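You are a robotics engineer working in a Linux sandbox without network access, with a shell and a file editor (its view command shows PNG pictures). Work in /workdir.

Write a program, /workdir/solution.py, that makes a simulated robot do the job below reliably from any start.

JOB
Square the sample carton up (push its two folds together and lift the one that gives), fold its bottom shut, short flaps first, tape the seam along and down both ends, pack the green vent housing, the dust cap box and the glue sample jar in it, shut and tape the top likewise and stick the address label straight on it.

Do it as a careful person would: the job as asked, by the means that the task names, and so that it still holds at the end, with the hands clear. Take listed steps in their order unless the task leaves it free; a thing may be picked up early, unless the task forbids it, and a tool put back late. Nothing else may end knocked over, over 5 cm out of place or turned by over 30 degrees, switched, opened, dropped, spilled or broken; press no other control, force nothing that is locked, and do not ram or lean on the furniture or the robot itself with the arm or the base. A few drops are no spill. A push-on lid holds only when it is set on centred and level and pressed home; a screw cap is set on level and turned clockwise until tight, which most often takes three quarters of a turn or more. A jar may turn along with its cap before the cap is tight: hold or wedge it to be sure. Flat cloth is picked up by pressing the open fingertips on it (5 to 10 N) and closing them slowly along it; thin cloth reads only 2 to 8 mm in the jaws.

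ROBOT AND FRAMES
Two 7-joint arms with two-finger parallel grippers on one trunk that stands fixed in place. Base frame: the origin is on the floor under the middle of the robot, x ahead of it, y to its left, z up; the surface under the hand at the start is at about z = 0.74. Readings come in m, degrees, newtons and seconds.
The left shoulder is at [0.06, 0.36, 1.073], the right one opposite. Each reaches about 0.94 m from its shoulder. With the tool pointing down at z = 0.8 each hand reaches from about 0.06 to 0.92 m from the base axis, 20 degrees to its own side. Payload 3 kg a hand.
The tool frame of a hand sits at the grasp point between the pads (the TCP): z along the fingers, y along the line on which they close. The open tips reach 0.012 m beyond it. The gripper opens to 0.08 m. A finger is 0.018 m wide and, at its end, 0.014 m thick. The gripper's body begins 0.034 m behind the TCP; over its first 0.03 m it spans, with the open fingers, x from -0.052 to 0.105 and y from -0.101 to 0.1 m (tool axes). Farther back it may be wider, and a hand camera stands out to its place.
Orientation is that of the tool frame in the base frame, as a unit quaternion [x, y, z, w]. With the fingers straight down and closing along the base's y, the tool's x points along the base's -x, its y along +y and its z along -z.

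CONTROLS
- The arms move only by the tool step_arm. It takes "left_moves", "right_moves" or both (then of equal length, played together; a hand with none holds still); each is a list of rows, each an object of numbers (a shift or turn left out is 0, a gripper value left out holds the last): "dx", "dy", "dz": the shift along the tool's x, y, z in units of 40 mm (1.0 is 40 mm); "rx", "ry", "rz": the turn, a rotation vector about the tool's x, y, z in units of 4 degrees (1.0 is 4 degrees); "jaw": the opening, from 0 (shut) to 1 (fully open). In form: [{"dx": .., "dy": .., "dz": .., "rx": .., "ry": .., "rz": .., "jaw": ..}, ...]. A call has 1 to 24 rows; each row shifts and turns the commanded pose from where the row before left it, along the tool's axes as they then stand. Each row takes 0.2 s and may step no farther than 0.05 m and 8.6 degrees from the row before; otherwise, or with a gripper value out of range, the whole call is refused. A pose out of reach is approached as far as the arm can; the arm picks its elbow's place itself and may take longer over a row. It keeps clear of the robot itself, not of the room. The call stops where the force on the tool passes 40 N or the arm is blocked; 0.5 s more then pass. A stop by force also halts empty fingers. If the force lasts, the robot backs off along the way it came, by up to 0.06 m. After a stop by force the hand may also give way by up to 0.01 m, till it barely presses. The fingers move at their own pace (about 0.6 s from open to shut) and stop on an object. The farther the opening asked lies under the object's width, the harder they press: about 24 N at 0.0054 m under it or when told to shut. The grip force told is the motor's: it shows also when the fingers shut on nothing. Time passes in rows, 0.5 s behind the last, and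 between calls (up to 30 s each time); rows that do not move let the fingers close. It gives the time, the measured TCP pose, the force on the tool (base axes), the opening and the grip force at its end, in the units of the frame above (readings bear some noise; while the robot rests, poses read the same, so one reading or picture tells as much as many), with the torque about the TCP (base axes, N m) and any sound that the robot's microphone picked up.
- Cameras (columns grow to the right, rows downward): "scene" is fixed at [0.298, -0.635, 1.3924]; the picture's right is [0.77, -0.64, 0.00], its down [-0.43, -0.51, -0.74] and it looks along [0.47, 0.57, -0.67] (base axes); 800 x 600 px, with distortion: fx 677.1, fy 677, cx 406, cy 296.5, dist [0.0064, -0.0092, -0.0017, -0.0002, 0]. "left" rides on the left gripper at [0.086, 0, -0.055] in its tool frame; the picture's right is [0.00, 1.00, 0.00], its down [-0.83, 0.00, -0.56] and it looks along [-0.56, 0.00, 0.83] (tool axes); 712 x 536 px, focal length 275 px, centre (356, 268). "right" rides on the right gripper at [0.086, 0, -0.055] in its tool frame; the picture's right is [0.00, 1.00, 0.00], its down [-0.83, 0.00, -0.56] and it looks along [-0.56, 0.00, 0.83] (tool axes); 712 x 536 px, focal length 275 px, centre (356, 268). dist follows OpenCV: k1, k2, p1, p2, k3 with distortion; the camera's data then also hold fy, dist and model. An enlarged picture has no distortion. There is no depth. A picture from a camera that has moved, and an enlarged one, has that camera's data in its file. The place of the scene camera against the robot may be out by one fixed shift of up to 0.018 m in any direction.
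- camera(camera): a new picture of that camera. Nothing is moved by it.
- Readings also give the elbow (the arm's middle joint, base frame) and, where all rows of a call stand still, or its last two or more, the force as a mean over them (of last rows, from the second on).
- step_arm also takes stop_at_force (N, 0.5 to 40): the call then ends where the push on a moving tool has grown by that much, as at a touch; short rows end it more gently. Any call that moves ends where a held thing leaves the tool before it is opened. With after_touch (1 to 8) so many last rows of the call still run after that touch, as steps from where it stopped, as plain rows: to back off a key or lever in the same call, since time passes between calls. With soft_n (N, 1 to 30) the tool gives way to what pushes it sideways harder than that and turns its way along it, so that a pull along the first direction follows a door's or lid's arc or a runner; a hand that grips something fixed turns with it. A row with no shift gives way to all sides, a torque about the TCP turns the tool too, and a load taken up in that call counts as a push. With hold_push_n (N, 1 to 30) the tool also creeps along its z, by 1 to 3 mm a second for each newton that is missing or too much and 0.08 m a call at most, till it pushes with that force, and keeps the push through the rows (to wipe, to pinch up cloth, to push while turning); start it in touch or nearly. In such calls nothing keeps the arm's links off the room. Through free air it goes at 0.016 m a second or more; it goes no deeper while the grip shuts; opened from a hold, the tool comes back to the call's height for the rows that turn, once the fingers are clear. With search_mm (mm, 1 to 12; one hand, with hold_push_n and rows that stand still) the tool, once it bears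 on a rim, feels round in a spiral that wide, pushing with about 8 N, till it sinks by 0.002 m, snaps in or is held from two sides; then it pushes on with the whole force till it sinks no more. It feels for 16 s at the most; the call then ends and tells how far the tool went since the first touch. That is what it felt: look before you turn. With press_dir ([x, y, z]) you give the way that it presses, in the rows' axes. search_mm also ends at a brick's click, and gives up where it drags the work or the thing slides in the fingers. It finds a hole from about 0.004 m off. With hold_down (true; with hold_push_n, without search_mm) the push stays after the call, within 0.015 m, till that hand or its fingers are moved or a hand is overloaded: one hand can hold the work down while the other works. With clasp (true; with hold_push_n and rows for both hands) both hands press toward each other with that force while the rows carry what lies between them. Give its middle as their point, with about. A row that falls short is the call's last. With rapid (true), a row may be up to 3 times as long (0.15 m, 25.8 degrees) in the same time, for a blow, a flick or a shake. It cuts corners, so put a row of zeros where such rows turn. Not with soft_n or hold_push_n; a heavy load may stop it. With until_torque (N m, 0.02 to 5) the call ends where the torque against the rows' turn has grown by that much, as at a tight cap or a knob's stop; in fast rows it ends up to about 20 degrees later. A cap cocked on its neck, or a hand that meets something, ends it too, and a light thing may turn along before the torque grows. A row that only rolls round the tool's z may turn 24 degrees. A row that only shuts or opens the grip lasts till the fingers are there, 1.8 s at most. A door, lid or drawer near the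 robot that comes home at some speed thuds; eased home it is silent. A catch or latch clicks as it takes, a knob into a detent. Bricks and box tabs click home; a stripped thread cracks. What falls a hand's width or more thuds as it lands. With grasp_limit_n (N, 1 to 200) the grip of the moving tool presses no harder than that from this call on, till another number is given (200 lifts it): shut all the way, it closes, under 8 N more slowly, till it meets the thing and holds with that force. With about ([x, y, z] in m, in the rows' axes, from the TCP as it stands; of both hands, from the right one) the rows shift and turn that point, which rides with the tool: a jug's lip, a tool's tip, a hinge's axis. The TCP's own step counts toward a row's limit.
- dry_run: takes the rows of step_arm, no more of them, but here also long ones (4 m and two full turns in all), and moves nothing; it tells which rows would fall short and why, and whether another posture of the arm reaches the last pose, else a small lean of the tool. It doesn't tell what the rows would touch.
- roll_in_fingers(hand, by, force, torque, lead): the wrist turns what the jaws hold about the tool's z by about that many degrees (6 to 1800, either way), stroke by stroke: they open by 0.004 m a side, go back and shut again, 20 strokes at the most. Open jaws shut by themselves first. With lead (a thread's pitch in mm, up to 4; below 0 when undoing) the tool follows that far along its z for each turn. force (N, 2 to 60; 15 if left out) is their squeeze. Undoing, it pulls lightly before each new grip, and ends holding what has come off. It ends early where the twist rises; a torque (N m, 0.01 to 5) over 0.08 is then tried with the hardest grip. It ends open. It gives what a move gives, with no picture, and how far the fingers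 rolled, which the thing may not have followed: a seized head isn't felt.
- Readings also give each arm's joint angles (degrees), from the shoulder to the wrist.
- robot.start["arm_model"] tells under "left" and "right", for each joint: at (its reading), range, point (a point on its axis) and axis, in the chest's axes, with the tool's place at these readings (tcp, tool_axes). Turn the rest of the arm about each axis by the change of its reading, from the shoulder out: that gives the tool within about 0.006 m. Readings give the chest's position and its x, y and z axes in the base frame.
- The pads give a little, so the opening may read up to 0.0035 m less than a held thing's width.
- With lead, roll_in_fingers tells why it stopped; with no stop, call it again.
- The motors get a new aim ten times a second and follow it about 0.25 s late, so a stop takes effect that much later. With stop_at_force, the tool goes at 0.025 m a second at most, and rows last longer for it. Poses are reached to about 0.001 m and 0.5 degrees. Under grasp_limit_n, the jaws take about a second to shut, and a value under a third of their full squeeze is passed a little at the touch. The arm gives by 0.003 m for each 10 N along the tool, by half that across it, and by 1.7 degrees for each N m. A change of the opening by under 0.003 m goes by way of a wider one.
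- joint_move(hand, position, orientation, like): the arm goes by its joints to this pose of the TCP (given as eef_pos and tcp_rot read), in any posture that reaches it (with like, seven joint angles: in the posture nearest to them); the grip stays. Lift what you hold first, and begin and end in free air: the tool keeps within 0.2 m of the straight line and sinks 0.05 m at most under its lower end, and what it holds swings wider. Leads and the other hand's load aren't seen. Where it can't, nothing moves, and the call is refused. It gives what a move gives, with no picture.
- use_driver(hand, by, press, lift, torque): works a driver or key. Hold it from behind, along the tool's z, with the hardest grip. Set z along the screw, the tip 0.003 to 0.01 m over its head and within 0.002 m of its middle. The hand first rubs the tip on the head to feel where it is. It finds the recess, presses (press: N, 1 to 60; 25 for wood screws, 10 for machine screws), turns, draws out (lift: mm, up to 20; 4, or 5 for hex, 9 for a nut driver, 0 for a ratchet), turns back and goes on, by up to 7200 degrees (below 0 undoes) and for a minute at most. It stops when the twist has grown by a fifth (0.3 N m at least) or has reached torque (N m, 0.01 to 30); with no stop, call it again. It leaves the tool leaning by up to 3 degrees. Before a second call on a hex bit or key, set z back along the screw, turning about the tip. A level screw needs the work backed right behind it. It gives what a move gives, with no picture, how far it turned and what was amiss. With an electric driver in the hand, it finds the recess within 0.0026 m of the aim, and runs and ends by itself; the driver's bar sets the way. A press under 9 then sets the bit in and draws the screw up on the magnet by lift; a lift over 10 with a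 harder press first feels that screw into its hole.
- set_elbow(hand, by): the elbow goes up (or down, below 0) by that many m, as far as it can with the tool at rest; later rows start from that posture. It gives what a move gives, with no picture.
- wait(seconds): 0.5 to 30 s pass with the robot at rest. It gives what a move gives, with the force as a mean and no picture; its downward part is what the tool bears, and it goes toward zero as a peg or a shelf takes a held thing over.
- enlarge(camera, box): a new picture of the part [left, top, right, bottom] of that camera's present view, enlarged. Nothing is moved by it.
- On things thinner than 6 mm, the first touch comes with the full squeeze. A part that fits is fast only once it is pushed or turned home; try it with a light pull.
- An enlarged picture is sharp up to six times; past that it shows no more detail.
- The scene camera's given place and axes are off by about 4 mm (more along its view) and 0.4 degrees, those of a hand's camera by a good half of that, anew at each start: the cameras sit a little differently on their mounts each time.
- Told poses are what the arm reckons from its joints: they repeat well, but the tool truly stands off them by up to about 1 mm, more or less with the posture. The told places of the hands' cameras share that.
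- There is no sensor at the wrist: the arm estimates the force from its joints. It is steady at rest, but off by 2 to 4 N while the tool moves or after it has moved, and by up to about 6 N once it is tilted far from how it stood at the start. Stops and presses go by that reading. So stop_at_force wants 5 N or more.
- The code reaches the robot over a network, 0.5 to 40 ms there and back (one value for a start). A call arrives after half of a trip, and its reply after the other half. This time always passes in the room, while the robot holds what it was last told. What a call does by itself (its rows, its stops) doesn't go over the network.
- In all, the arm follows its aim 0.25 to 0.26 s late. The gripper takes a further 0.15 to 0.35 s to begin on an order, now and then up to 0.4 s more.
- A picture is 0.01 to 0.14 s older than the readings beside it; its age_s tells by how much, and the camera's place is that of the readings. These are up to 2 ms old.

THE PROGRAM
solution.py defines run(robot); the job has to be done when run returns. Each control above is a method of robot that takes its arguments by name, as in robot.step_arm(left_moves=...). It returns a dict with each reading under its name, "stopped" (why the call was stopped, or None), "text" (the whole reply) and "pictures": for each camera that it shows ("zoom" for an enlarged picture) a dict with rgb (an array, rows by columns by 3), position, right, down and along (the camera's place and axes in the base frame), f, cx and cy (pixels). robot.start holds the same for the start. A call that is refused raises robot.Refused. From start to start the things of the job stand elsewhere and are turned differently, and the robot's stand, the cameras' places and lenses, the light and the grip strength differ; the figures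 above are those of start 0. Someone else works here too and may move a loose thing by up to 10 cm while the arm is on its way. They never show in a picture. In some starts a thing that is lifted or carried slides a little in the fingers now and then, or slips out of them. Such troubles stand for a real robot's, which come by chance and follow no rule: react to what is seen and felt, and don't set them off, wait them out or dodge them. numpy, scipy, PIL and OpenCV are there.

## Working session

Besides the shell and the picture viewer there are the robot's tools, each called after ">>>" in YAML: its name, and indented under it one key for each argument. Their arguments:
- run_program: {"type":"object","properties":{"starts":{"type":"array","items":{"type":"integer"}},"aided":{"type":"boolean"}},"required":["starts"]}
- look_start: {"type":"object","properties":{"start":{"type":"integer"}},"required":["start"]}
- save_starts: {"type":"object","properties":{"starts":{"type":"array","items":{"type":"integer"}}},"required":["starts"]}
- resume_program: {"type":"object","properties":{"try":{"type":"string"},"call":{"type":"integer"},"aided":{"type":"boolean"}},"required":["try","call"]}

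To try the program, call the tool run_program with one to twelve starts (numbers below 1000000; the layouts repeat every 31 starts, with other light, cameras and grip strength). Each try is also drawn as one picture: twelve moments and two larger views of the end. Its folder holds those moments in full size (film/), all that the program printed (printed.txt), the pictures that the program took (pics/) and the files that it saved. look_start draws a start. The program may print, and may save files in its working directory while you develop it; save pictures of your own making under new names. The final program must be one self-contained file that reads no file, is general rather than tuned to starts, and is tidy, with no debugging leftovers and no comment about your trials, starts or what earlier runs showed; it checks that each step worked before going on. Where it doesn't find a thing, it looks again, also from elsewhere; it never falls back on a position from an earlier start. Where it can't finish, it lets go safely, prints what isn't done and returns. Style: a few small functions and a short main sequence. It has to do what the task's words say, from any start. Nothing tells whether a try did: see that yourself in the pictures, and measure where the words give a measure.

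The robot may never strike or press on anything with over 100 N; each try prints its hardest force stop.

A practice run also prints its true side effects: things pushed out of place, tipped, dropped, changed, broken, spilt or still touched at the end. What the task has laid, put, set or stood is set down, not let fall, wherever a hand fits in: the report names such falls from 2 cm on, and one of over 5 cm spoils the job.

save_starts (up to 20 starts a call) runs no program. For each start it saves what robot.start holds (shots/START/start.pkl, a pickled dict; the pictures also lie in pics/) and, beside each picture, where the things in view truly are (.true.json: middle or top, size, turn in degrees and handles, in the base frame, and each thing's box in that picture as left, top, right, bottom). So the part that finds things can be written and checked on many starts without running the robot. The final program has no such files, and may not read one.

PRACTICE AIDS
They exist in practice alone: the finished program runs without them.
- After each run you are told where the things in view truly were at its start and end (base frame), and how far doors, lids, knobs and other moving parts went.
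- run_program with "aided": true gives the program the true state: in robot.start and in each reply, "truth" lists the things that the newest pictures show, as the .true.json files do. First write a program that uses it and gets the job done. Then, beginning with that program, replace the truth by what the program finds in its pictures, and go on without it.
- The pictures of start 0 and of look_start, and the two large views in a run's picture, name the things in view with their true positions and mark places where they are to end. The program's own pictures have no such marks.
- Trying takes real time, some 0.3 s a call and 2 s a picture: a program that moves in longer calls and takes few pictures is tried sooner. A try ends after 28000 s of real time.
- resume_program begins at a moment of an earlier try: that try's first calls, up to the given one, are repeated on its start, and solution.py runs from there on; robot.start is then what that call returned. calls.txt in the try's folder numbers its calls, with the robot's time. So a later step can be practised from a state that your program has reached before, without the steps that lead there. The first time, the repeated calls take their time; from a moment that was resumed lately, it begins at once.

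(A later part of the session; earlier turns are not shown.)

```bash
cd /workdir; python3 -c "
import json,pickle,numpy as np
for s in range(31):
    T={}
    for c in ['scene','left','right']:
        for t in json.load(open(f'shots/{s}/pics/000_{c}.true.json'))['things']:
            T[t['name']]=t
    d=pickle.load(open(f'shots/{s}/start.pkl','rb'))
    print(s, 'cam',d['pictures']['scene']['position'], d['pictures']['scene']['along'],'L',d['left_eef_pos'],'R',d['right_eef_pos'], 'chest', d['chest position'])
    for n,t in T.items():
        if 'flap' in n or 'wall' in n: continue
        print('    ',n,{k:v for k,v in t.items() if k not in('name','box')})
"; python3 -c "import mujoco" ; python3 -c "import cv2,scipy,numpy;print(cv2.__version__,scipy.__version__,numpy.__version__)"; python3 -c "import matplotlib"
```

```text
0 cam [ 0.298  -0.635   1.3924] [ 0.4749  0.5705 -0.67  ] L [0.6001, 0.2856, 1.0197] R [0.6591, -0.2173, 1.0652] chest [-0.0001, 0.0, 1.0729]
     sample carton {'centre': [0.687, -0.116, 0.742], 'size': [0.24, 0.101, 0.004], 'yaw': -81.0, 'tilt': 0, 'foot_top_z': [0.74, 0.743]}
     green vent housing {'centre': [0.735, 0.186, 0.755], 'size': [0.11, 0.054, 0.03], 'yaw': 8.0, 'tilt': 0, 'foot_top_z': [0.74, 0.77]}
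     sample carton inside {'top': [0.643, -0.123, 0.823], 'size': [0.228, 0.148], 'yaw': -81.0}
     dust cap box {'centre': [0.666, 0.298, 0.758], 'size': [0.09, 0.05, 0.036], 'yaw': 162.0, 'tilt': 0, 'foot_top_z': [0.74, 0.776]}
     glue sample jar {'centre': [0.674, 0.067, 0.762], 'size': [0.047, 0.047, 0.045], 'yaw': 147.0, 'tilt': 0, 'foot_top_z': [0.74, 0.785]}
     address label {'centre': [0.888, 0.16, 0.815], 'size': [0.076, 0.114, 0.0], 'yaw': -78.0, 'tilt': 0, 'foot_top_z': [0.814, 0.816]}
1 cam [ 0.3283 -0.6777  1.4752] [ 0.4395  0.4545 -0.7748] L [0.6506, 0.2281, 0.9806] R [0.431, -0.3135, 1.0133] chest [-0.0002, -0.0001, 1.0731]
     sample carton {'centre': [0.685, -0.221, 0.742], 'size': [0.24, 0.101, 0.004], 'yaw': -98.0, 'tilt': 0, 'foot_top_z': [0.74, 0.743]}
     green vent housing {'centre': [0.614, -0.007, 0.755], 'size': [0.11, 0.054, 0.03], 'yaw': 123.0, 'tilt': 0, 'foot_top_z': [0.74, 0.77]}
     sample carton inside {'top': [0.641, -0.214, 0.823], 'size': [0.228, 0.148], 'yaw': -98.0}
     dust cap box {'centre': [0.693, 0.135, 0.758], 'size': [0.09, 0.05, 0.036], 'yaw': -78.0, 'tilt': 0, 'foot_top_z': [0.74, 0.776]}
     glue sample jar {'centre': [0.745, -0.044, 0.762], 'size': [0.047, 0.047, 0.045], 'yaw': 81.0, 'tilt': 0, 'foot_top_z': [0.74, 0.785]}
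     address label {'centre': [0.889, 0.071, 0.815], 'size': [0.076, 0.114, 0.0], 'yaw': -102.0, 'tilt': 0, 'foot_top_z': [0.814, 0.816]}
     label feeder {'centre': [0.914, 0.066, 0.777], 'size': [0.12, 0.118, 0.075], 'yaw': -102.0, 'tilt': 0, 'foot_top_z': [0.74, 0.815]}
2 cam [ 0.3699 -0.5565  1.6013] [ 0.3906  0.3414 -0.8549] L [0.6384, 0.1055, 1.0825] R [0.4296, -0.293, 0.9928] chest [-0.0, 0.0002, 1.0731]
     sample carton {'centre': [0.677, -0.232, 0.742], 'size': [0.24, 0.101, 0.004], 'yaw': -64.0, 'tilt': 0, 'foot_top_z': [0.74, 0.743]}
     green vent housing {'centre': [0.605, 0.016, 0.755], 'size': [0.11, 0.054, 0.03], 'yaw': 62.0, 'tilt': 0, 'foot_top_z': [0.74, 0.77]}
     sample carton inside {'top': [0.637, -0.251, 0.823], 'size': [0.228, 0.148], 'yaw': -64.0}
     dust cap box {'centre': [0.685, 0.141, 0.758], 'size': [0.09, 0.05, 0.036], 'yaw': 8.0, 'tilt': 0, 'foot_top_z': [0.74, 0.776]}
     glue sample jar {'centre': [0.706, -0.003, 0.762], 'size': [0.047, 0.047, 0.045], 'yaw': 80.0, 'tilt': 0, 'foot_top_z': [0.74, 0.785]}
     address label {'centre': [0.891, -0.01, 0.815], 'size': [0.076, 0.114, 0.0], 'yaw': -57.0, 'tilt': 0, 'foot_top_z': [0.814, 0.816]}
     label feeder {'centre': [0.913, 0.004, 0.777], 'size': [0.12, 0.118, 0.075], 'yaw': -57.0, 'tilt': 0, 'foot_top_z': [0.74, 0.815]}
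3 cam [-0.1083 -1.1729  1.8682] [ 0.4874  0.5779 -0.6546] L [0.6234, 0.211, 1.073] R [0.6271, -0.2856, 0.9967] chest [0.0001, 0.0, 1.0732]
     sample carton {'centre': [0.674, -0.219, 0.742], 'size': [0.24, 0.101, 0.004], 'yaw': -83.0, 'tilt': 0, 'foot_top_z': [0.74, 0.743]}
     green vent housing {'centre': [0.757, -0.021, 0.755], 'size': [0.11, 0.054, 0.03], 'yaw': -141.0, 'tilt': 0, 'foot_top_z': [0.74, 0.77]}
     sample carton inside {'top': [0.629, -0.224, 0.823], 'size': [0.228, 0.148], 'yaw': -83.0}
     dust cap box {'centre': [0.732, 0.163, 0.758], 'size': [0.09, 0.05, 0.036], 'yaw': -107.0, 'tilt': 0, 'foot_top_z': [0.74, 0.776]}
     glue sample jar {'centre': [0.613, 0.22, 0.762], 'size': [0.047, 0.047, 0.045], 'yaw': 107.0, 'tilt': 0, 'foot_top_z': [0.74, 0.785]}
     address label {'centre': [0.915, 0.064, 0.815], 'size': [0.076, 0.114, 0.0], 'yaw': -96.0, 'tilt': 0, 'foot_top_z': [0.814, 0.816]}
4 cam [ 0.4812 -0.7246  1.4912] [ 0.2858  0.5515 -0.7836] L [0.6237, 0.1441, 1.0221] R [0.483, -0.2779, 1.0723] chest [0.0001, 0.0, 1.073]
     sample carton {'centre': [0.73, -0.19, 0.742], 'size': [0.24, 0.101, 0.004], 'yaw': -90.0, 'tilt': 0, 'foot_top_z': [0.74, 0.743]}
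     green vent housing {'centre': [0.619, 0.158, 0.755], 'size': [0.11, 0.054, 0.03], 'yaw': 58.0, 'tilt': 0, 'foot_top_z': [0.74, 0.77]}
     sample carton inside {'top': [0.685, -0.19, 0.823], 'size': [0.228, 0.148], 'yaw': -90.0}
     dust cap box {'centre': [0.758, 0.193, 0.758], 'size': [0.09, 0.05, 0.036], 'yaw': -18.0, 'tilt': 0, 'foot_top_z': [0.74, 0.776]}
     glue sample jar {'centre': [0.719, -0.031, 0.762], 'size': [0.047, 0.047, 0.045], 'yaw': -55.0, 'tilt': 0, 'foot_top_z': [0.74, 0.785]}
     address label {'centre': [0.86, 0.06, 0.815], 'size': [0.076, 0.114, 0.0], 'yaw': -90.0, 'tilt': 0, 'foot_top_z': [0.814, 0.816]}
     label feeder {'centre': [0.886, 0.06, 0.777], 'size': [0.12, 0.118, 0.075], 'yaw': -90.0, 'tilt': 0, 'foot_top_z': [0.74, 0.815]}
5 cam [ 0.5547 -0.7625  1.4603] [ 0.1803  0.6346 -0.7515] L [0.5526, 0.2119, 1.0544] R [0.5378, -0.2002, 1.0709] chest [0.0001, -0.0001, 1.0731]
     sample carton {'centre': [0.682, -0.164, 0.742], 'size': [0.24, 0.101, 0.004], 'yaw': -91.0, 'tilt': 0, 'foot_top_z': [0.74, 0.743]}
     green vent housing {'centre': [0.62, 0.231, 0.755], 'size': [0.11, 0.054, 0.03], 'yaw': -77.0, 'tilt': 0, 'foot_top_z': [0.74, 0.77]}
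     sample carton inside {'top': [0.637, -0.163, 0.823], 'size': [0.228, 0.148], 'yaw': -91.0}
     dust cap box {'centre': [0.634, 0.074, 0.758], 'size': [0.09, 0.05, 0.036], 'yaw': -125.0, 'tilt': 0, 'foot_top_z': [0.74, 0.776]}
     glue sample jar {'centre': [0.737, 0.013, 0.762], 'size': [0.047, 0.047, 0.045], 'yaw': 121.0, 'tilt': 0, 'foot_top_z': [0.74, 0.785]}
     address label {'centre': [0.867, 0.176, 0.815], 'size': [0.076, 0.114, 0.0], 'yaw': -101.0, 'tilt': 0, 'foot_top_z': [0.814, 0.816]}
6 cam [ 0.4771 -0.6265  1.5782] [ 0.3225  0.4133 -0.8516] L [0.5935, 0.22, 0.9952] R [0.468, -0.2917, 1.0502] chest [-0.0, -0.0, 1.0729]
     sample carton {'centre': [0.73, -0.19, 0.742], 'size': [0.24, 0.101, 0.004], 'yaw': -90.0, 'tilt': 0, 'foot_top_z': [0.74, 0.743]}
     green vent housing {'centre': [0.613, 0.167, 0.755], 'size': [0.11, 0.054, 0.03], 'yaw': -53.0, 'tilt': 0, 'foot_top_z': [0.74, 0.77]}
     sample carton inside {'top': [0.685, -0.19, 0.823], 'size': [0.228, 0.148], 'yaw': -90.0}
     dust cap box {'centre': [0.622, 0.051, 0.758], 'size': [0.09, 0.05, 0.036], 'yaw': 28.0, 'tilt': 0, 'foot_top_z': [0.74, 0.776]}
     glue sample jar {'centre': [0.728, 0.115, 0.762], 'size': [0.047, 0.047, 0.045], 'yaw': -151.0, 'tilt': 0, 'foot_top_z': [0.74, 0.785]}
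     address label {'centre': [0.86, 0.06, 0.815], 'size': [0.076, 0.114, 0.0], 'yaw': -90.0, 'tilt': 0, 'foot_top_z': [0.814, 0.816]}
     label feeder {'centre': [0.886, 0.06, 0.777], 'size': [0.12, 0.118, 0.075], 'yaw': -90.0, 'tilt': 0, 'foot_top_z': [0.74, 0.815]}
7 cam [ 0.4782 -0.6361  1.6199] [ 0.2443  0.4488 -0.8596] L [0.5397, 0.1836, 1.0659] R [0.5197, -0.2346, 1.0111] chest [0.0001, 0.0001, 1.073]
     sample carton {'centre': [0.657, -0.166, 0.742], 'size': [0.24, 0.101, 0.004], 'yaw': -80.0, 'tilt': 0, 'foot_top_z': [0.74, 0.743]}
     green vent housing {'centre': [0.616, 0.042, 0.755], 'size': [0.11, 0.054, 0.03], 'yaw': -82.0, 'tilt': 0, 'foot_top_z': [0.74, 0.77]}
     sample carton inside {'top': [0.613, -0.174, 0.823], 'size': [0.228, 0.148], 'yaw': -80.0}
     dust cap box {'centre': [0.704, 0.152, 0.758], 'size': [0.09, 0.05, 0.036], 'yaw': 12.0, 'tilt': 0, 'foot_top_z': [0.74, 0.776]}
     glue sample jar {'centre': [0.753, 0.03, 0.762], 'size': [0.047, 0.047, 0.045], 'yaw': 27.0, 'tilt': 0, 'foot_top_z': [0.74, 0.785]}
     address label {'centre': [0.907, 0.106, 0.815], 'size': [0.076, 0.114, 0.0], 'yaw': -121.0, 'tilt': 0, 'foot_top_z': [0.814, 0.816]}
8 cam [ 0.5456 -0.5902  1.6377] [ 0.267   0.3744 -0.888 ] L [0.6141, 0.1899, 1.0874] R [0.5284, -0.3286, 1.0798] chest [-0.0, -0.0001, 1.0729]
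     sample carton {'centre': [0.709, -0.164, 0.742], 'size': [0.24, 0.101, 0.004], 'yaw': -74.0, 'tilt': 0, 'foot_top_z': [0.74, 0.743]}
     green vent housing {'centre': [0.631, 0.029, 0.755], 'size': [0.11, 0.054, 0.03], 'yaw': -174.0, 'tilt': 0, 'foot_top_z': [0.74, 0.77]}
     sample carton inside {'top': [0.666, -0.176, 0.823], 'size': [0.228, 0.148], 'yaw': -74.0}
     dust cap box {'centre': [0.643, 0.22, 0.758], 'size': [0.09, 0.05, 0.036], 'yaw': 141.0, 'tilt': 0, 'foot_top_z': [0.74, 0.776]}
     glue sample jar {'centre': [0.779, 0.025, 0.762], 'size': [0.047, 0.047, 0.045], 'yaw': 28.0, 'tilt': 0, 'foot_top_z': [0.74, 0.785]}
     address label {'centre': [0.766, 0.184, 0.815], 'size': [0.076, 0.114, 0.0], 'yaw': -101.0, 'tilt': 0, 'foot_top_z': [0.814, 0.816]}
     label feeder {'centre': [0.792, 0.179, 0.777], 'size': [0.12, 0.118, 0.075], 'yaw': -101.0, 'tilt': 0, 'foot_top_z': [0.74, 0.815]}
9 cam [ 0.5224 -1.1005  1.5989] [ 0.1714  0.73   -0.6616] L [0.5927, 0.1443, 1.0516] R [0.5976, -0.2431, 0.9976] chest [0.0001, -0.0001, 1.0731]
     sample carton {'centre': [0.743, -0.2, 0.742], 'size': [0.24, 0.101, 0.004], 'yaw': -78.0, 'tilt': 0, 'foot_top_z': [0.74, 0.743]}
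     green vent housing {'centre': [0.625, 0.165, 0.755], 'size': [0.11, 0.054, 0.03], 'yaw': -152.0, 'tilt': 0, 'foot_top_z': [0.74, 0.77]}
     sample carton inside {'top': [0.699, -0.209, 0.823], 'size': [0.228, 0.148], 'yaw': -78.0}
     dust cap box {'centre': [0.816, 0.268, 0.758], 'size': [0.09, 0.05, 0.036], 'yaw': 66.0, 'tilt': 0, 'foot_top_z': [0.74, 0.776]}
     glue sample jar {'centre': [0.634, 0.039, 0.762], 'size': [0.047, 0.047, 0.045], 'yaw': 71.0, 'tilt': 0, 'foot_top_z': [0.74, 0.785]}
     address label {'centre': [0.82, 0.044, 0.815], 'size': [0.076, 0.114, 0.0], 'yaw': -80.0, 'tilt': 0, 'foot_top_z': [0.814, 0.816]}
10 cam [ 0.6069 -0.7074  1.4953] [ 0.1496  0.5963 -0.7887] L [0.5106, 0.1866, 1.0324] R [0.6576, -0.2286, 1.0202] chest [0.0001, 0.0001, 1.0729]
     sample carton {'centre': [0.73, -0.14, 0.742], 'size': [0.24, 0.101, 0.004], 'yaw': -90.0, 'tilt': 0, 'foot_top_z': [0.74, 0.743]}
     green vent housing {'centre': [0.597, 0.074, 0.755], 'size': [0.11, 0.054, 0.03], 'yaw': 50.0, 'tilt': 0, 'foot_top_z': [0.74, 0.77]}
     sample carton inside {'top': [0.685, -0.14, 0.823], 'size': [0.228, 0.148], 'yaw': -90.0}
     dust cap box {'centre': [0.662, 0.222, 0.758], 'size': [0.09, 0.05, 0.036], 'yaw': -145.0, 'tilt': 0, 'foot_top_z': [0.74, 0.776]}
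     glue sample jar {'centre': [0.755, 0.127, 0.762], 'size': [0.047, 0.047, 0.045], 'yaw': 84.0, 'tilt': 0, 'foot_top_z': [0.74, 0.785]}
     address label {'centre': [0.86, 0.11, 0.815], 'size': [0.076, 0.114, 0.0], 'yaw': -90.0, 'tilt': 0, 'foot_top_z': [0.814, 0.816]}
11 cam [ 0.5993 -0.791   1.5588] [ 0.1846  0.4937 -0.8498] L [0.4786, 0.0784, 1.0632] R [0.479, -0.3299, 1.0664] chest [-0.0001, -0.0, 1.0729]
     sample carton {'centre': [0.73, -0.29, 0.742], 'size': [0.24, 0.101, 0.004], 'yaw': -90.0, 'tilt': 0, 'foot_top_z': [0.74, 0.743]}
     green vent housing {'centre': [0.737, -0.111, 0.755], 'size': [0.11, 0.054, 0.03], 'yaw': 19.0, 'tilt': 0, 'foot_top_z': [0.74, 0.77]}
     sample carton inside {'top': [0.685, -0.29, 0.823], 'size': [0.228, 0.148], 'yaw': -90.0}
     dust cap box {'centre': [0.759, 0.005, 0.758], 'size': [0.09, 0.05, 0.036], 'yaw': -79.0, 'tilt': 0, 'foot_top_z': [0.74, 0.776]}
     glue sample jar {'centre': [0.621, 0.072, 0.762], 'size': [0.047, 0.047, 0.045], 'yaw': -156.0, 'tilt': 0, 'foot_top_z': [0.74, 0.785]}
     address label {'centre': [0.86, -0.04, 0.815], 'size': [0.076, 0.114, 0.0], 'yaw': -90.0, 'tilt': 0, 'foot_top_z': [0.814, 0.816]}
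12 cam [ 0.3508 -0.7575  1.4366] [ 0.4357  0.5433 -0.7176] L [0.5099, 0.1592, 1.0422] R [0.4853, -0.2739, 1.0728] chest [0.0003, -0.0001, 1.073]
     green vent housing {'centre': [0.618, 0.028, 0.755], 'size': [0.11, 0.054, 0.03], 'yaw': 47.0, 'tilt': 0, 'foot_top_z': [0.74, 0.77]}
     sample carton inside {'top': [0.685, -0.24, 0.823], 'size': [0.228, 0.148], 'yaw': -90.0}
     dust cap box {'centre': [0.704, -0.077, 0.758], 'size': [0.09, 0.05, 0.036], 'yaw': 6.0, 'tilt': 0, 'foot_top_z': [0.74, 0.776]}
     glue sample jar {'centre': [0.797, 0.133, 0.762], 'size': [0.047, 0.047, 0.045], 'yaw': 37.0, 'tilt': 0, 'foot_top_z': [0.74, 0.785]}
     address label {'centre': [0.86, 0.01, 0.815], 'size': [0.076, 0.114, 0.0], 'yaw': -90.0, 'tilt': 0, 'foot_top_z': [0.814, 0.816]}
13 cam [ 0.345  -0.8372  1.4024] [ 0.4687  0.5664 -0.6778] L [0.4824, 0.0533, 0.9875] R [0.4323, -0.2835, 1.0489] chest [0.0001, 0.0001, 1.0729]
     sample carton {'centre': [0.73, -0.29, 0.742], 'size': [0.24, 0.101, 0.004], 'yaw': -90.0, 'tilt': 0, 'foot_top_z': [0.74, 0.743]}
     green vent housing {'centre': [0.6, -0.129, 0.755], 'size': [0.11, 0.054, 0.03], 'yaw': 168.0, 'tilt': 0, 'foot_top_z': [0.74, 0.77]}
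     sample carton inside {'top': [0.685, -0.29, 0.823], 'size': [0.228, 0.148], 'yaw': -90.0}
     dust cap box {'centre': [0.758, 0.014, 0.758], 'size': [0.09, 0.05, 0.036], 'yaw': -143.0, 'tilt': 0, 'foot_top_z': [0.74, 0.776]}
     glue sample jar {'centre': [0.713, -0.133, 0.762], 'size': [0.047, 0.047, 0.045], 'yaw': 180.0, 'tilt': 0, 'foot_top_z': [0.74, 0.785]}
     address label {'centre': [0.86, -0.04, 0.815], 'size': [0.076, 0.114, 0.0], 'yaw': -90.0, 'tilt': 0, 'foot_top_z': [0.814, 0.816]}
14 cam [0.5333 0.5577 1.5232] [ 0.2381 -0.5862 -0.7744] L [0.4852, 0.2811, 1.0689] R [0.6297, -0.2292, 1.0274] chest [0.0001, 0.0001, 1.0729]
     sample carton {'centre': [0.664, -0.089, 0.742], 'size': [0.24, 0.101, 0.004], 'yaw': -83.0, 'tilt': 0, 'foot_top_z': [0.74, 0.743]}
     green vent housing {'centre': [0.681, 0.118, 0.755], 'size': [0.11, 0.054, 0.03], 'yaw': 88.0, 'tilt': 0, 'foot_top_z': [0.74, 0.77]}
     sample carton inside {'top': [0.619, -0.095, 0.823], 'size': [0.228, 0.148], 'yaw': -83.0}
     dust cap box {'centre': [0.737, 0.255, 0.758], 'size': [0.09, 0.05, 0.036], 'yaw': -112.0, 'tilt': 0, 'foot_top_z': [0.74, 0.776]}
     glue sample jar {'centre': [0.632, 0.301, 0.762], 'size': [0.047, 0.047, 0.045], 'yaw': 67.0, 'tilt': 0, 'foot_top_z': [0.74, 0.785]}
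     address label {'centre': [0.86, 0.195, 0.815], 'size': [0.076, 0.114, 0.0], 'yaw': -66.0, 'tilt': 0, 'foot_top_z': [0.814, 0.816]}
     red tape gun {'centre': [0.814, -0.513, 0.769], 'size': [0.307, 0.125, 0.058], 'yaw': 13.0, 'tilt': 0, 'foot_top_z': [0.74, 0.798], 'handles': [[0.727, -0.551, 0.769]]}
15 cam [ 0.5201 -0.6954  1.575 ] [ 0.27    0.4581 -0.8469] L [0.6448, 0.1803, 1.0042] R [0.4604, -0.29, 1.0755] chest [0.0001, 0.0, 1.073]
     sample carton {'centre': [0.715, -0.238, 0.742], 'size': [0.24, 0.101, 0.004], 'yaw': -76.0, 'tilt': 0, 'foot_top_z': [0.74, 0.743]}
     green vent housing {'centre': [0.609, 0.006, 0.755], 'size': [0.11, 0.054, 0.03], 'yaw': -51.0, 'tilt': 0, 'foot_top_z': [0.74, 0.77]}
< truncated lines 114-120 >
...: [0.24, 0.101, 0.004], 'yaw': -78.0, 'tilt': 0, 'foot_top_z': [0.74, 0.743]}
     green vent housing {'centre': [0.674, -0.029, 0.755], 'size': [0.11, 0.054, 0.03], 'yaw': -16.0, 'tilt': 0, 'foot_top_z': [0.74, 0.77]}
     sample carton inside {'top': [0.672, -0.35, 0.823], 'size': [0.228, 0.148], 'yaw': -78.0}
     dust cap box {'centre': [0.627, 0.077, 0.758], 'size': [0.09, 0.05, 0.036], 'yaw': -161.0, 'tilt': 0, 'foot_top_z': [0.74, 0.776]}
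     glue sample jar {'centre': [0.669, -0.133, 0.762], 'size': [0.047, 0.047, 0.045], 'yaw': 110.0, 'tilt': 0, 'foot_top_z': [0.74, 0.785]}
     address label {'centre': [0.879, -0.038, 0.815], 'size': [0.076, 0.114, 0.0], 'yaw': -81.0, 'tilt': 0, 'foot_top_z': [0.814, 0.816]}
     label feeder {'centre': [0.905, -0.033, 0.777], 'size': [0.12, 0.118, 0.075], 'yaw': -81.0, 'tilt': 0, 'foot_top_z': [0.74, 0.815]}
17 cam [-0.1082 -1.5773  2.2995] [ 0.3958  0.6311 -0.6671] L [0.5576, 0.2047, 1.077] R [0.5246, -0.3463, 1.0404] chest [-0.0001, -0.0001, 1.0731]
     sample carton {'centre': [0.687, -0.195, 0.742], 'size': [0.24, 0.101, 0.004], 'yaw': -98.0, 'tilt': 0, 'foot_top_z': [0.74, 0.743]}
     green vent housing {'centre': [0.57, 0.078, 0.755], 'size': [0.11, 0.054, 0.03], 'yaw': -88.0, 'tilt': 0, 'foot_top_z': [0.74, 0.77]}
     sample carton inside {'top': [0.643, -0.189, 0.823], 'size': [0.228, 0.148], 'yaw': -98.0}
     dust cap box {'centre': [0.677, 0.145, 0.758], 'size': [0.09, 0.05, 0.036], 'yaw': -1.0, 'tilt': 0, 'foot_top_z': [0.74, 0.776]}
     glue sample jar {'centre': [0.888, -0.111, 0.762], 'size': [0.047, 0.047, 0.045], 'yaw': -27.0, 'tilt': 0, 'foot_top_z': [0.74, 0.785]}
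     address label {'centre': [0.89, 0.084, 0.815], 'size': [0.076, 0.114, 0.0], 'yaw': -110.0, 'tilt': 0, 'foot_top_z': [0.814, 0.816]}
18 cam [ 0.3205 -0.7075  1.414 ] [ 0.4708  0.5445 -0.6941] L [0.6016, 0.1612, 0.979] R [0.6119, -0.2575, 1.0441] chest [-0.0001, -0.0, 1.0731]
     sample carton {'centre': [0.73, -0.19, 0.742], 'size': [0.24, 0.101, 0.004], 'yaw': -90.0, 'tilt': 0, 'foot_top_z': [0.74, 0.743]}
     green vent housing {'centre': [0.615, 0.055, 0.755], 'size': [0.11, 0.054, 0.03], 'yaw': -87.0, 'tilt': 0, 'foot_top_z': [0.74, 0.77]}
     sample carton inside {'top': [0.685, -0.19, 0.823], 'size': [0.228, 0.148], 'yaw': -90.0}
     dust cap box {'centre': [0.736, 0.208, 0.758], 'size': [0.09, 0.05, 0.036], 'yaw': -90.0, 'tilt': 0, 'foot_top_z': [0.74, 0.776]}
     glue sample jar {'centre': [0.693, 0.087, 0.762], 'size': [0.047, 0.047, 0.045], 'yaw': 73.0, 'tilt': 0, 'foot_top_z': [0.74, 0.785]}
     address label {'centre': [0.86, 0.06, 0.815], 'size': [0.076, 0.114, 0.0], 'yaw': -90.0, 'tilt': 0, 'foot_top_z': [0.814, 0.816]}
     label feeder {'centre': [0.886, 0.06, 0.777], 'size': [0.12, 0.118, 0.075], 'yaw': -90.0, 'tilt': 0, 'foot_top_z': [0.74, 0.815]}
19 cam [ 0.6088 -0.8601  1.4371] [ 0.1875  0.6616 -0.726 ] L [0.5741, 0.1017, 0.9867] R [0.4726, -0.296, 0.9923] chest [-0.0001, 0.0001, 1.073]
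     sample carton {'centre': [0.73, -0.24, 0.742], 'size': [0.24, 0.101, 0.004], 'yaw': -90.0, 'tilt': 0, 'foot_top_z': [0.74, 0.743]}
     green vent housing {'centre': [0.609, -0.048, 0.755], 'size': [0.11, 0.054, 0.03], 'yaw': 126.0, 'tilt': 0, 'foot_top_z': [0.74, 0.77]}
     sample carton inside {'top': [0.685, -0.24, 0.823], 'size': [0.228, 0.148], 'yaw': -90.0}
     dust cap box {'centre': [0.743, 0.07, 0.758], 'size': [0.09, 0.05, 0.036], 'yaw': -106.0, 'tilt': 0, 'foot_top_z': [0.74, 0.776]}
     glue sample jar {'centre': [0.731, -0.074, 0.762], 'size': [0.047, 0.047, 0.045], 'yaw': 154.0, 'tilt': 0, 'foot_top_z': [0.74, 0.785]}
     address label {'centre': [0.86, 0.01, 0.815], 'size': [0.076, 0.114, 0.0], 'yaw': -90.0, 'tilt': 0, 'foot_top_z': [0.814, 0.816]}
     label feeder {'centre': [0.886, 0.01, 0.777], 'size': [0.12, 0.118, 0.075], 'yaw': -90.0, 'tilt': 0, 'foot_top_z': [0.74, 0.815]}
20 cam [0.2972 0.277  1.5889] [ 0.4519 -0.4596 -0.7646] L [0.6558, 0.1875, 1.037] R [0.603, -0.3492, 0.9877] chest [0.0001, 0.0, 1.073]
     sample carton {'centre': [0.686, -0.203, 0.742], 'size': [0.24, 0.101, 0.004], 'yaw': -56.0, 'tilt': 0, 'foot_top_z': [0.74, 0.743]}
     green vent housing {'centre': [0.629, 0.038, 0.755], 'size': [0.11, 0.054, 0.03], 'yaw': -83.0, 'tilt': 0, 'foot_top_z': [0.74, 0.77]}
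     sample carton inside {'top': [0.648, -0.227, 0.823], 'size': [0.228, 0.148], 'yaw': -56.0}
     dust cap box {'centre': [0.776, 0.229, 0.758], 'size': [0.09, 0.05, 0.036], 'yaw': -166.0, 'tilt': 0, 'foot_top_z': [0.74, 0.776]}
     glue sample jar {'centre': [0.708, 0.016, 0.762], 'size': [0.047, 0.047, 0.045], 'yaw': -12.0, 'tilt': 0, 'foot_top_z': [0.74, 0.785]}
     address label {'centre': [0.79, 0.048, 0.815], 'size': [0.076, 0.114, 0.0], 'yaw': -91.0, 'tilt': 0, 'foot_top_z': [0.814, 0.816]}
     label feeder {'centre': [0.816, 0.047, 0.777], 'size': [0.12, 0.118, 0.075], 'yaw': -91.0, 'tilt': 0, 'foot_top_z': [0.74, 0.815]}
     red tape gun {'centre': [0.801, -0.59, 0.769], 'size': [0.307, 0.125, 0.058], 'yaw': -7.0, 'tilt': 0, 'foot_top_z': [0.74, 0.798], 'handles': [[0.706, -0.596, 0.769]]}
21 cam [ 0.2892 -1.001   1.5865] [ 0.3646  0.6676 -0.6491] L [0.5377, 0.18, 1.0034] R [0.5154, -0.2694, 1.0275] chest [-0.0002, 0.0001, 1.073]
     sample carton {'centre': [0.712, -0.17, 0.742], 'size': [0.24, 0.101, 0.004], 'yaw': -91.0, 'tilt': 0, 'foot_top_z': [0.74, 0.743]}
     green vent housing {'centre': [0.704, 0.125, 0.755], 'size': [0.11, 0.054, 0.03], 'yaw': 65.0, 'tilt': 0, 'foot_top_z': [0.74, 0.77]}
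     sample carton inside {'top': [0.667, -0.169, 0.823], 'size': [0.228, 0.148], 'yaw': -91.0}
     dust cap box {'centre': [0.864, 0.215, 0.758], 'size': [0.09, 0.05, 0.036], 'yaw': -101.0, 'tilt': 0, 'foot_top_z': [0.74, 0.776]}
     glue sample jar {'centre': [0.586, 0.027, 0.762], 'size': [0.047, 0.047, 0.045], 'yaw': 15.0, 'tilt': 0, 'foot_top_z': [0.74, 0.785]}
     address label {'centre': [0.883, 0.08, 0.815], 'size': [0.076, 0.114, 0.0], 'yaw': -88.0, 'tilt': 0, 'foot_top_z': [0.814, 0.816]}
22 cam [0.5576 0.33   1.5944] [ 0.163  -0.5043 -0.848 ] L [0.5594, 0.1541, 1.0041] R [0.5187, -0.3079, 1.0509] chest [-0.0001, -0.0, 1.073]
     sample carton {'centre': [0.728, -0.187, 0.742], 'size': [0.24, 0.101, 0.004], 'yaw': -80.0, 'tilt': 0, 'foot_top_z': [0.74, 0.743]}
     green vent housing {'centre': [0.651, 0.02, 0.755], 'size': [0.11, 0.054, 0.03], 'yaw': 78.0, 'tilt': 0, 'foot_top_z': [0.74, 0.77]}
     sample carton inside {'top': [0.684, -0.195, 0.823], 'size': [0.228, 0.148], 'yaw': -80.0}
     dust cap box {'centre': [0.754, 0.159, 0.758], 'size': [0.09, 0.05, 0.036], 'yaw': -110.0, 'tilt': 0, 'foot_top_z': [0.74, 0.776]}
     glue sample jar {'centre': [0.747, 0.0, 0.762], 'size': [0.047, 0.047, 0.045], 'yaw': 24.0, 'tilt': 0, 'foot_top_z': [0.74, 0.785]}
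     address label {'centre': [0.883, 0.125, 0.815], 'size': [0.076, 0.114, 0.0], 'yaw': -90.0, 'tilt': 0, 'foot_top_z': [0.814, 0.816]}
     label feeder {'centre': [0.909, 0.125, 0.777], 'size': [0.12, 0.118, 0.075], 'yaw': -90.0, 'tilt': 0, 'foot_top_z': [0.74, 0.815]}
23 cam [ 0.7111 -0.8762  1.3709] [ 0.0242  0.7611 -0.6482] L [0.6576, 0.153, 0.9945] R [0.5585, -0.2886, 1.0247] chest [-0.0, 0.0, 1.0729]
     sample carton {'centre': [0.724, -0.204, 0.742], 'size': [0.24, 0.101, 0.004], 'yaw': -84.0, 'tilt': 0, 'foot_top_z': [0.74, 0.743]}
     green vent housing {'centre': [0.628, 0.104, 0.755], 'size': [0.11, 0.054, 0.03], 'yaw': -67.0, 'tilt': 0, 'foot_top_z': [0.74, 0.77]}
     sample carton inside {'top': [0.679, -0.209, 0.823], 'size': [0.228, 0.148], 'yaw': -84.0}
     dust cap box {'centre': [0.751, 0.248, 0.758], 'size': [0.09, 0.05, 0.036], 'yaw': -112.0, 'tilt': 0, 'foot_top_z': [0.74, 0.776]}
     glue sample jar {'centre': [0.746, -0.012, 0.762], 'size': [0.047, 0.047, 0.045], 'yaw': -90.0, 'tilt': 0, 'foot_top_z': [0.74, 0.785]}
     address label {'centre': [0.89, 0.094, 0.815], 'size': [0.076, 0.114, 0.0], 'yaw': -98.0, 'tilt': 0, 'foot_top_z': [0.814, 0.816]}
     label feeder {'centre': [0.916, 0.09, 0.777], 'size': [0.12, 0.118, 0.075], 'yaw': -98.0, 'tilt': 0, 'foot_top_z': [0.74, 0.815]}
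24 cam [ 0.5257 -0.6039  1.6086] [ 0.2888  0.374  -0.8813] L [0.5605, 0.1801, 1.0688] R [0.5261, -0.2383, 0.9782] chest [0.0001, 0.0, 1.0732]
     sample carton {'centre': [0.73, -0.19, 0.742], 'size': [0.24, 0.101, 0.004], 'yaw': -90.0, 'tilt': 0, 'foot_top_z': [0.74, 0.743]}
     green vent housing {'centre': [0.592, 0.094, 0.755], 'size': [0.11, 0.054, 0.03], 'yaw': -78.0, 'tilt': 0, 'foot_top_z': [0.74, 0.77]}
     sample carton inside {'top': [0.685, -0.19, 0.823], 'size': [0.228, 0.148], 'yaw': -90.0}
     dust cap box {'centre': [0.675, 0.155, 0.758], 'size': [0.09, 0.05, 0.036], 'yaw': 88.0, 'tilt': 0, 'foot_top_z': [0.74, 0.776]}
     glue sample jar {'centre': [0.715, -0.04, 0.762], 'size': [0.047, 0.047, 0.045], 'yaw': 175.0, 'tilt': 0, 'foot_top_z': [0.74, 0.785]}
     address label {'centre': [0.86, 0.06, 0.815], 'size': [0.076, 0.114, 0.0], 'yaw': -90.0, 'tilt': 0, 'foot_top_z': [0.814, 0.816]}
25 cam [ 0.6237 -0.625   1.6165] [ 0.1946  0.4051 -0.8933] L [0.5206, 0.1642, 1.0532] R [0.5554, -0.3034, 1.0594] chest [0.0001, -0.0002, 1.0728]
     sample carton {'centre': [0.73, -0.19, 0.742], 'size': [0.24, 0.101, 0.004], 'yaw': -90.0, 'tilt': 0, 'foot_top_z': [0.74, 0.743]}
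     green vent housing {'centre': [0.714, 0.025, 0.755], 'size': [0.11, 0.054, 0.03], 'yaw': 146.0, 'tilt': 0, 'foot_top_z': [0.74, 0.77]}
     sample carton inside {'top': [0.685, -0.19, 0.823], 'size': [0.228, 0.148], 'yaw': -90.0}
     dust cap box {'centre': [0.627, 0.182, 0.758], 'size': [0.09, 0.05, 0.036], 'yaw': 64.0, 'tilt': 0, 'foot_top_z': [0.74, 0.776]}
     glue sample jar {'centre': [0.729, 0.125, 0.762], 'size': [0.047, 0.047, 0.045], 'yaw': -124.0, 'tilt': 0, 'foot_top_z': [0.74, 0.785]}
     address label {'centre': [0.86, 0.06, 0.815], 'size': [0.076, 0.114, 0.0], 'yaw': -90.0, 'tilt': 0, 'foot_top_z': [0.814, 0.816]}
26 cam [ 0.607  -0.7982  1.5824] [ 0.1131  0.5648 -0.8175] L [0.5253, 0.096, 1.0354] R [0.5938, -0.3577, 1.0427] chest [-0.0, -0.0001, 1.0729]
     sample carton {'centre': [0.668, -0.241, 0.742], 'size': [0.24, 0.101, 0.004], 'yaw': -80.0, 'tilt': 0, 'foot_top_z': [0.74, 0.743]}
     green vent housing {'centre': [0.616, 0.032, 0.755], 'size': [0.11, 0.054, 0.03], 'yaw': 141.0, 'tilt': 0, 'foot_top_z': [0.74, 0.77]}
     sample carton inside {'top': [0.624, -0.249, 0.823], 'size': [0.228, 0.148], 'yaw': -80.0}
     dust cap box {'centre': [0.746, -0.035, 0.758], 'size': [0.09, 0.05, 0.036], 'yaw': -104.0, 'tilt': 0, 'foot_top_z': [0.74, 0.776]}
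     glue sample jar {'centre': [0.8, 0.193, 0.762], 'size': [0.047, 0.047, 0.045], 'yaw': 162.0, 'tilt': 0, 'foot_top_z': [0.74, 0.785]}
     address label {'centre': [0.855, 0.072, 0.815], 'size': [0.076, 0.114, 0.0], 'yaw': -115.0, 'tilt': 0, 'foot_top_z': [0.814, 0.816]}
27 cam [ 0.0871 -0.8381  1.6137] [ 0.5018  0.5776 -0.6439] L [0.4674, 0.2434, 1.0506] R [0.6208, -0.2659, 0.9854] chest [0.0003, 0.0001, 1.0731]
     sample carton {'centre': [0.727, -0.139, 0.742], 'size': [0.24, 0.101, 0.004], 'yaw': -76.0, 'tilt': 0, 'foot_top_z': [0.74, 0.743]}
     green vent housing {'centre': [0.62, 0.228, 0.755], 'size': [0.11, 0.054, 0.03], 'yaw': -23.0, 'tilt': 0, 'foot_top_z': [0.74, 0.77]}
     sample carton inside {'top': [0.684, -0.15, 0.823], 'size': [0.228, 0.148], 'yaw': -76.0}
     dust cap box {'centre': [0.791, 0.248, 0.758], 'size': [0.09, 0.05, 0.036], 'yaw': -162.0, 'tilt': 0, 'foot_top_z': [0.74, 0.776]}
     glue sample jar {'centre': [0.744, 0.099, 0.762], 'size': [0.047, 0.047, 0.045], 'yaw': -59.0, 'tilt': 0, 'foot_top_z': [0.74, 0.785]}
     address label {'centre': [0.868, 0.117, 0.815], 'size': [0.076, 0.114, 0.0], 'yaw': -95.0, 'tilt': 0, 'foot_top_z': [0.814, 0.816]}
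28 cam [ 0.6525 -0.6884  1.5051] [ 0.1775  0.5698 -0.8024] L [0.6167, 0.2684, 1.0703] R [0.4952, -0.1707, 0.9897] chest [0.0, 0.0, 1.0733]
     sample carton {'centre': [0.734, -0.118, 0.742], 'size': [0.24, 0.101, 0.004], 'yaw': -114.0, 'tilt': 0, 'foot_top_z': [0.74, 0.743]}
     green vent housing {'centre': [0.59, 0.176, 0.755], 'size': [0.11, 0.054, 0.03], 'yaw': -65.0, 'tilt': 0, 'foot_top_z': [0.74, 0.77]}
     sample carton inside {'top': [0.693, -0.1, 0.823], 'size': [0.228, 0.148], 'yaw': -114.0}
     dust cap box {'centre': [0.773, 0.232, 0.758], 'size': [0.09, 0.05, 0.036], 'yaw': -130.0, 'tilt': 0, 'foot_top_z': [0.74, 0.776]}
     glue sample jar {'centre': [0.728, 0.092, 0.762], 'size': [0.047, 0.047, 0.045], 'yaw': 31.0, 'tilt': 0, 'foot_top_z': [0.74, 0.785]}
     address label {'centre': [0.891, 0.18, 0.815], 'size': [0.076, 0.114, 0.0], 'yaw': -89.0, 'tilt': 0, 'foot_top_z': [0.814, 0.816]}
29 cam [ 0.4795 -0.9671  1.7578] [ 0.2113  0.5961 -0.7746] L [0.5615, 0.2168, 1.0547] R [0.5903, -0.3288, 1.0674] chest [-0.0002, 0.0, 1.0731]
     sample carton {'centre': [0.73, -0.19, 0.742], 'size': [0.24, 0.101, 0.004], 'yaw': -90.0, 'tilt': 0, 'foot_top_z': [0.74, 0.743]}
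     green vent housing {'centre': [0.6, 0.033, 0.755], 'size': [0.11, 0.054, 0.03], 'yaw': -121.0, 'tilt': 0, 'foot_top_z': [0.74, 0.77]}
     sample carton inside {'top': [0.685, -0.19, 0.823], 'size': [0.228, 0.148], 'yaw': -90.0}
     dust cap box {'centre': [0.728, 0.184, 0.758], 'size': [0.09, 0.05, 0.036], 'yaw': 125.0, 'tilt': 0, 'foot_top_z': [0.74, 0.776]}
     glue sample jar {'centre': [0.607, 0.162, 0.762], 'size': [0.047, 0.047, 0.045], 'yaw': -89.0, 'tilt': 0, 'foot_top_z': [0.74, 0.785]}
     address label {'centre': [0.86, 0.06, 0.815], 'size': [0.076, 0.114, 0.0], 'yaw': -90.0, 'tilt': 0, 'foot_top_z': [0.814, 0.816]}
30 cam [ 0.465  -0.7085  1.527 ] [ 0.2757  0.5036 -0.8188] L [0.6543, 0.1469, 0.9926] R [0.4864, -0.3625, 1.0471] chest [-0.0, 0.0, 1.0729]
     sample carton {'centre': [0.716, -0.231, 0.742], 'size': [0.24, 0.101, 0.004], 'yaw': -75.0, 'tilt': 0, 'foot_top_z': [0.74, 0.743]}
     green vent housing {'centre': [0.597, 0.045, 0.755], 'size': [0.11, 0.054, 0.03], 'yaw': 101.0, 'tilt': 0, 'foot_top_z': [0.74, 0.77]}
     sample carton inside {'top': [0.673, -0.242, 0.823], 'size': [0.228, 0.148], 'yaw': -75.0}
     dust cap box {'centre': [0.622, 0.172, 0.758], 'size': [0.09, 0.05, 0.036], 'yaw': -31.0, 'tilt': 0, 'foot_top_z': [0.74, 0.776]}
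     glue sample jar {'centre': [0.641, -0.059, 0.762], 'size': [0.047, 0.047, 0.045], 'yaw': 84.0, 'tilt': 0, 'foot_top_z': [0.74, 0.785]}
     address label {'centre': [0.885, 0.102, 0.815], 'size': [0.076, 0.114, 0.0], 'yaw': -79.0, 'tilt': 0, 'foot_top_z': [0.814, 0.816]}
     label feeder {'centre': [0.91, 0.107, 0.777], 'size': [0.12, 0.118, 0.075], 'yaw': -79.0, 'tilt': 0, 'foot_top_z': [0.74, 0.815]}
4.12.0 1.16.1 2.3.5Traceback (most recent call last):
  File "<string>", line 1, in <module>
    import matplotlib
ModuleNotFoundError: No module named 'matplotlib'
```

```bash
cd /workdir; mkdir -p v; python3 -c "
from PIL import Image
W,H=400,300
for k in range(2):
    im=Image.new('RGB',(W*4,H*4))
    for i in range(16):
        s=k*16+i
        if s>30: break
        im.paste(Image.open(f'shots/{s}/pics/000_scene.png').resize((W,H),Image.LANCZOS),((i%4)*W,(i//4)*H))
    im.save(f'v/sheet{k}.jpg',quality=90)
"
```

```text
(no output)
```

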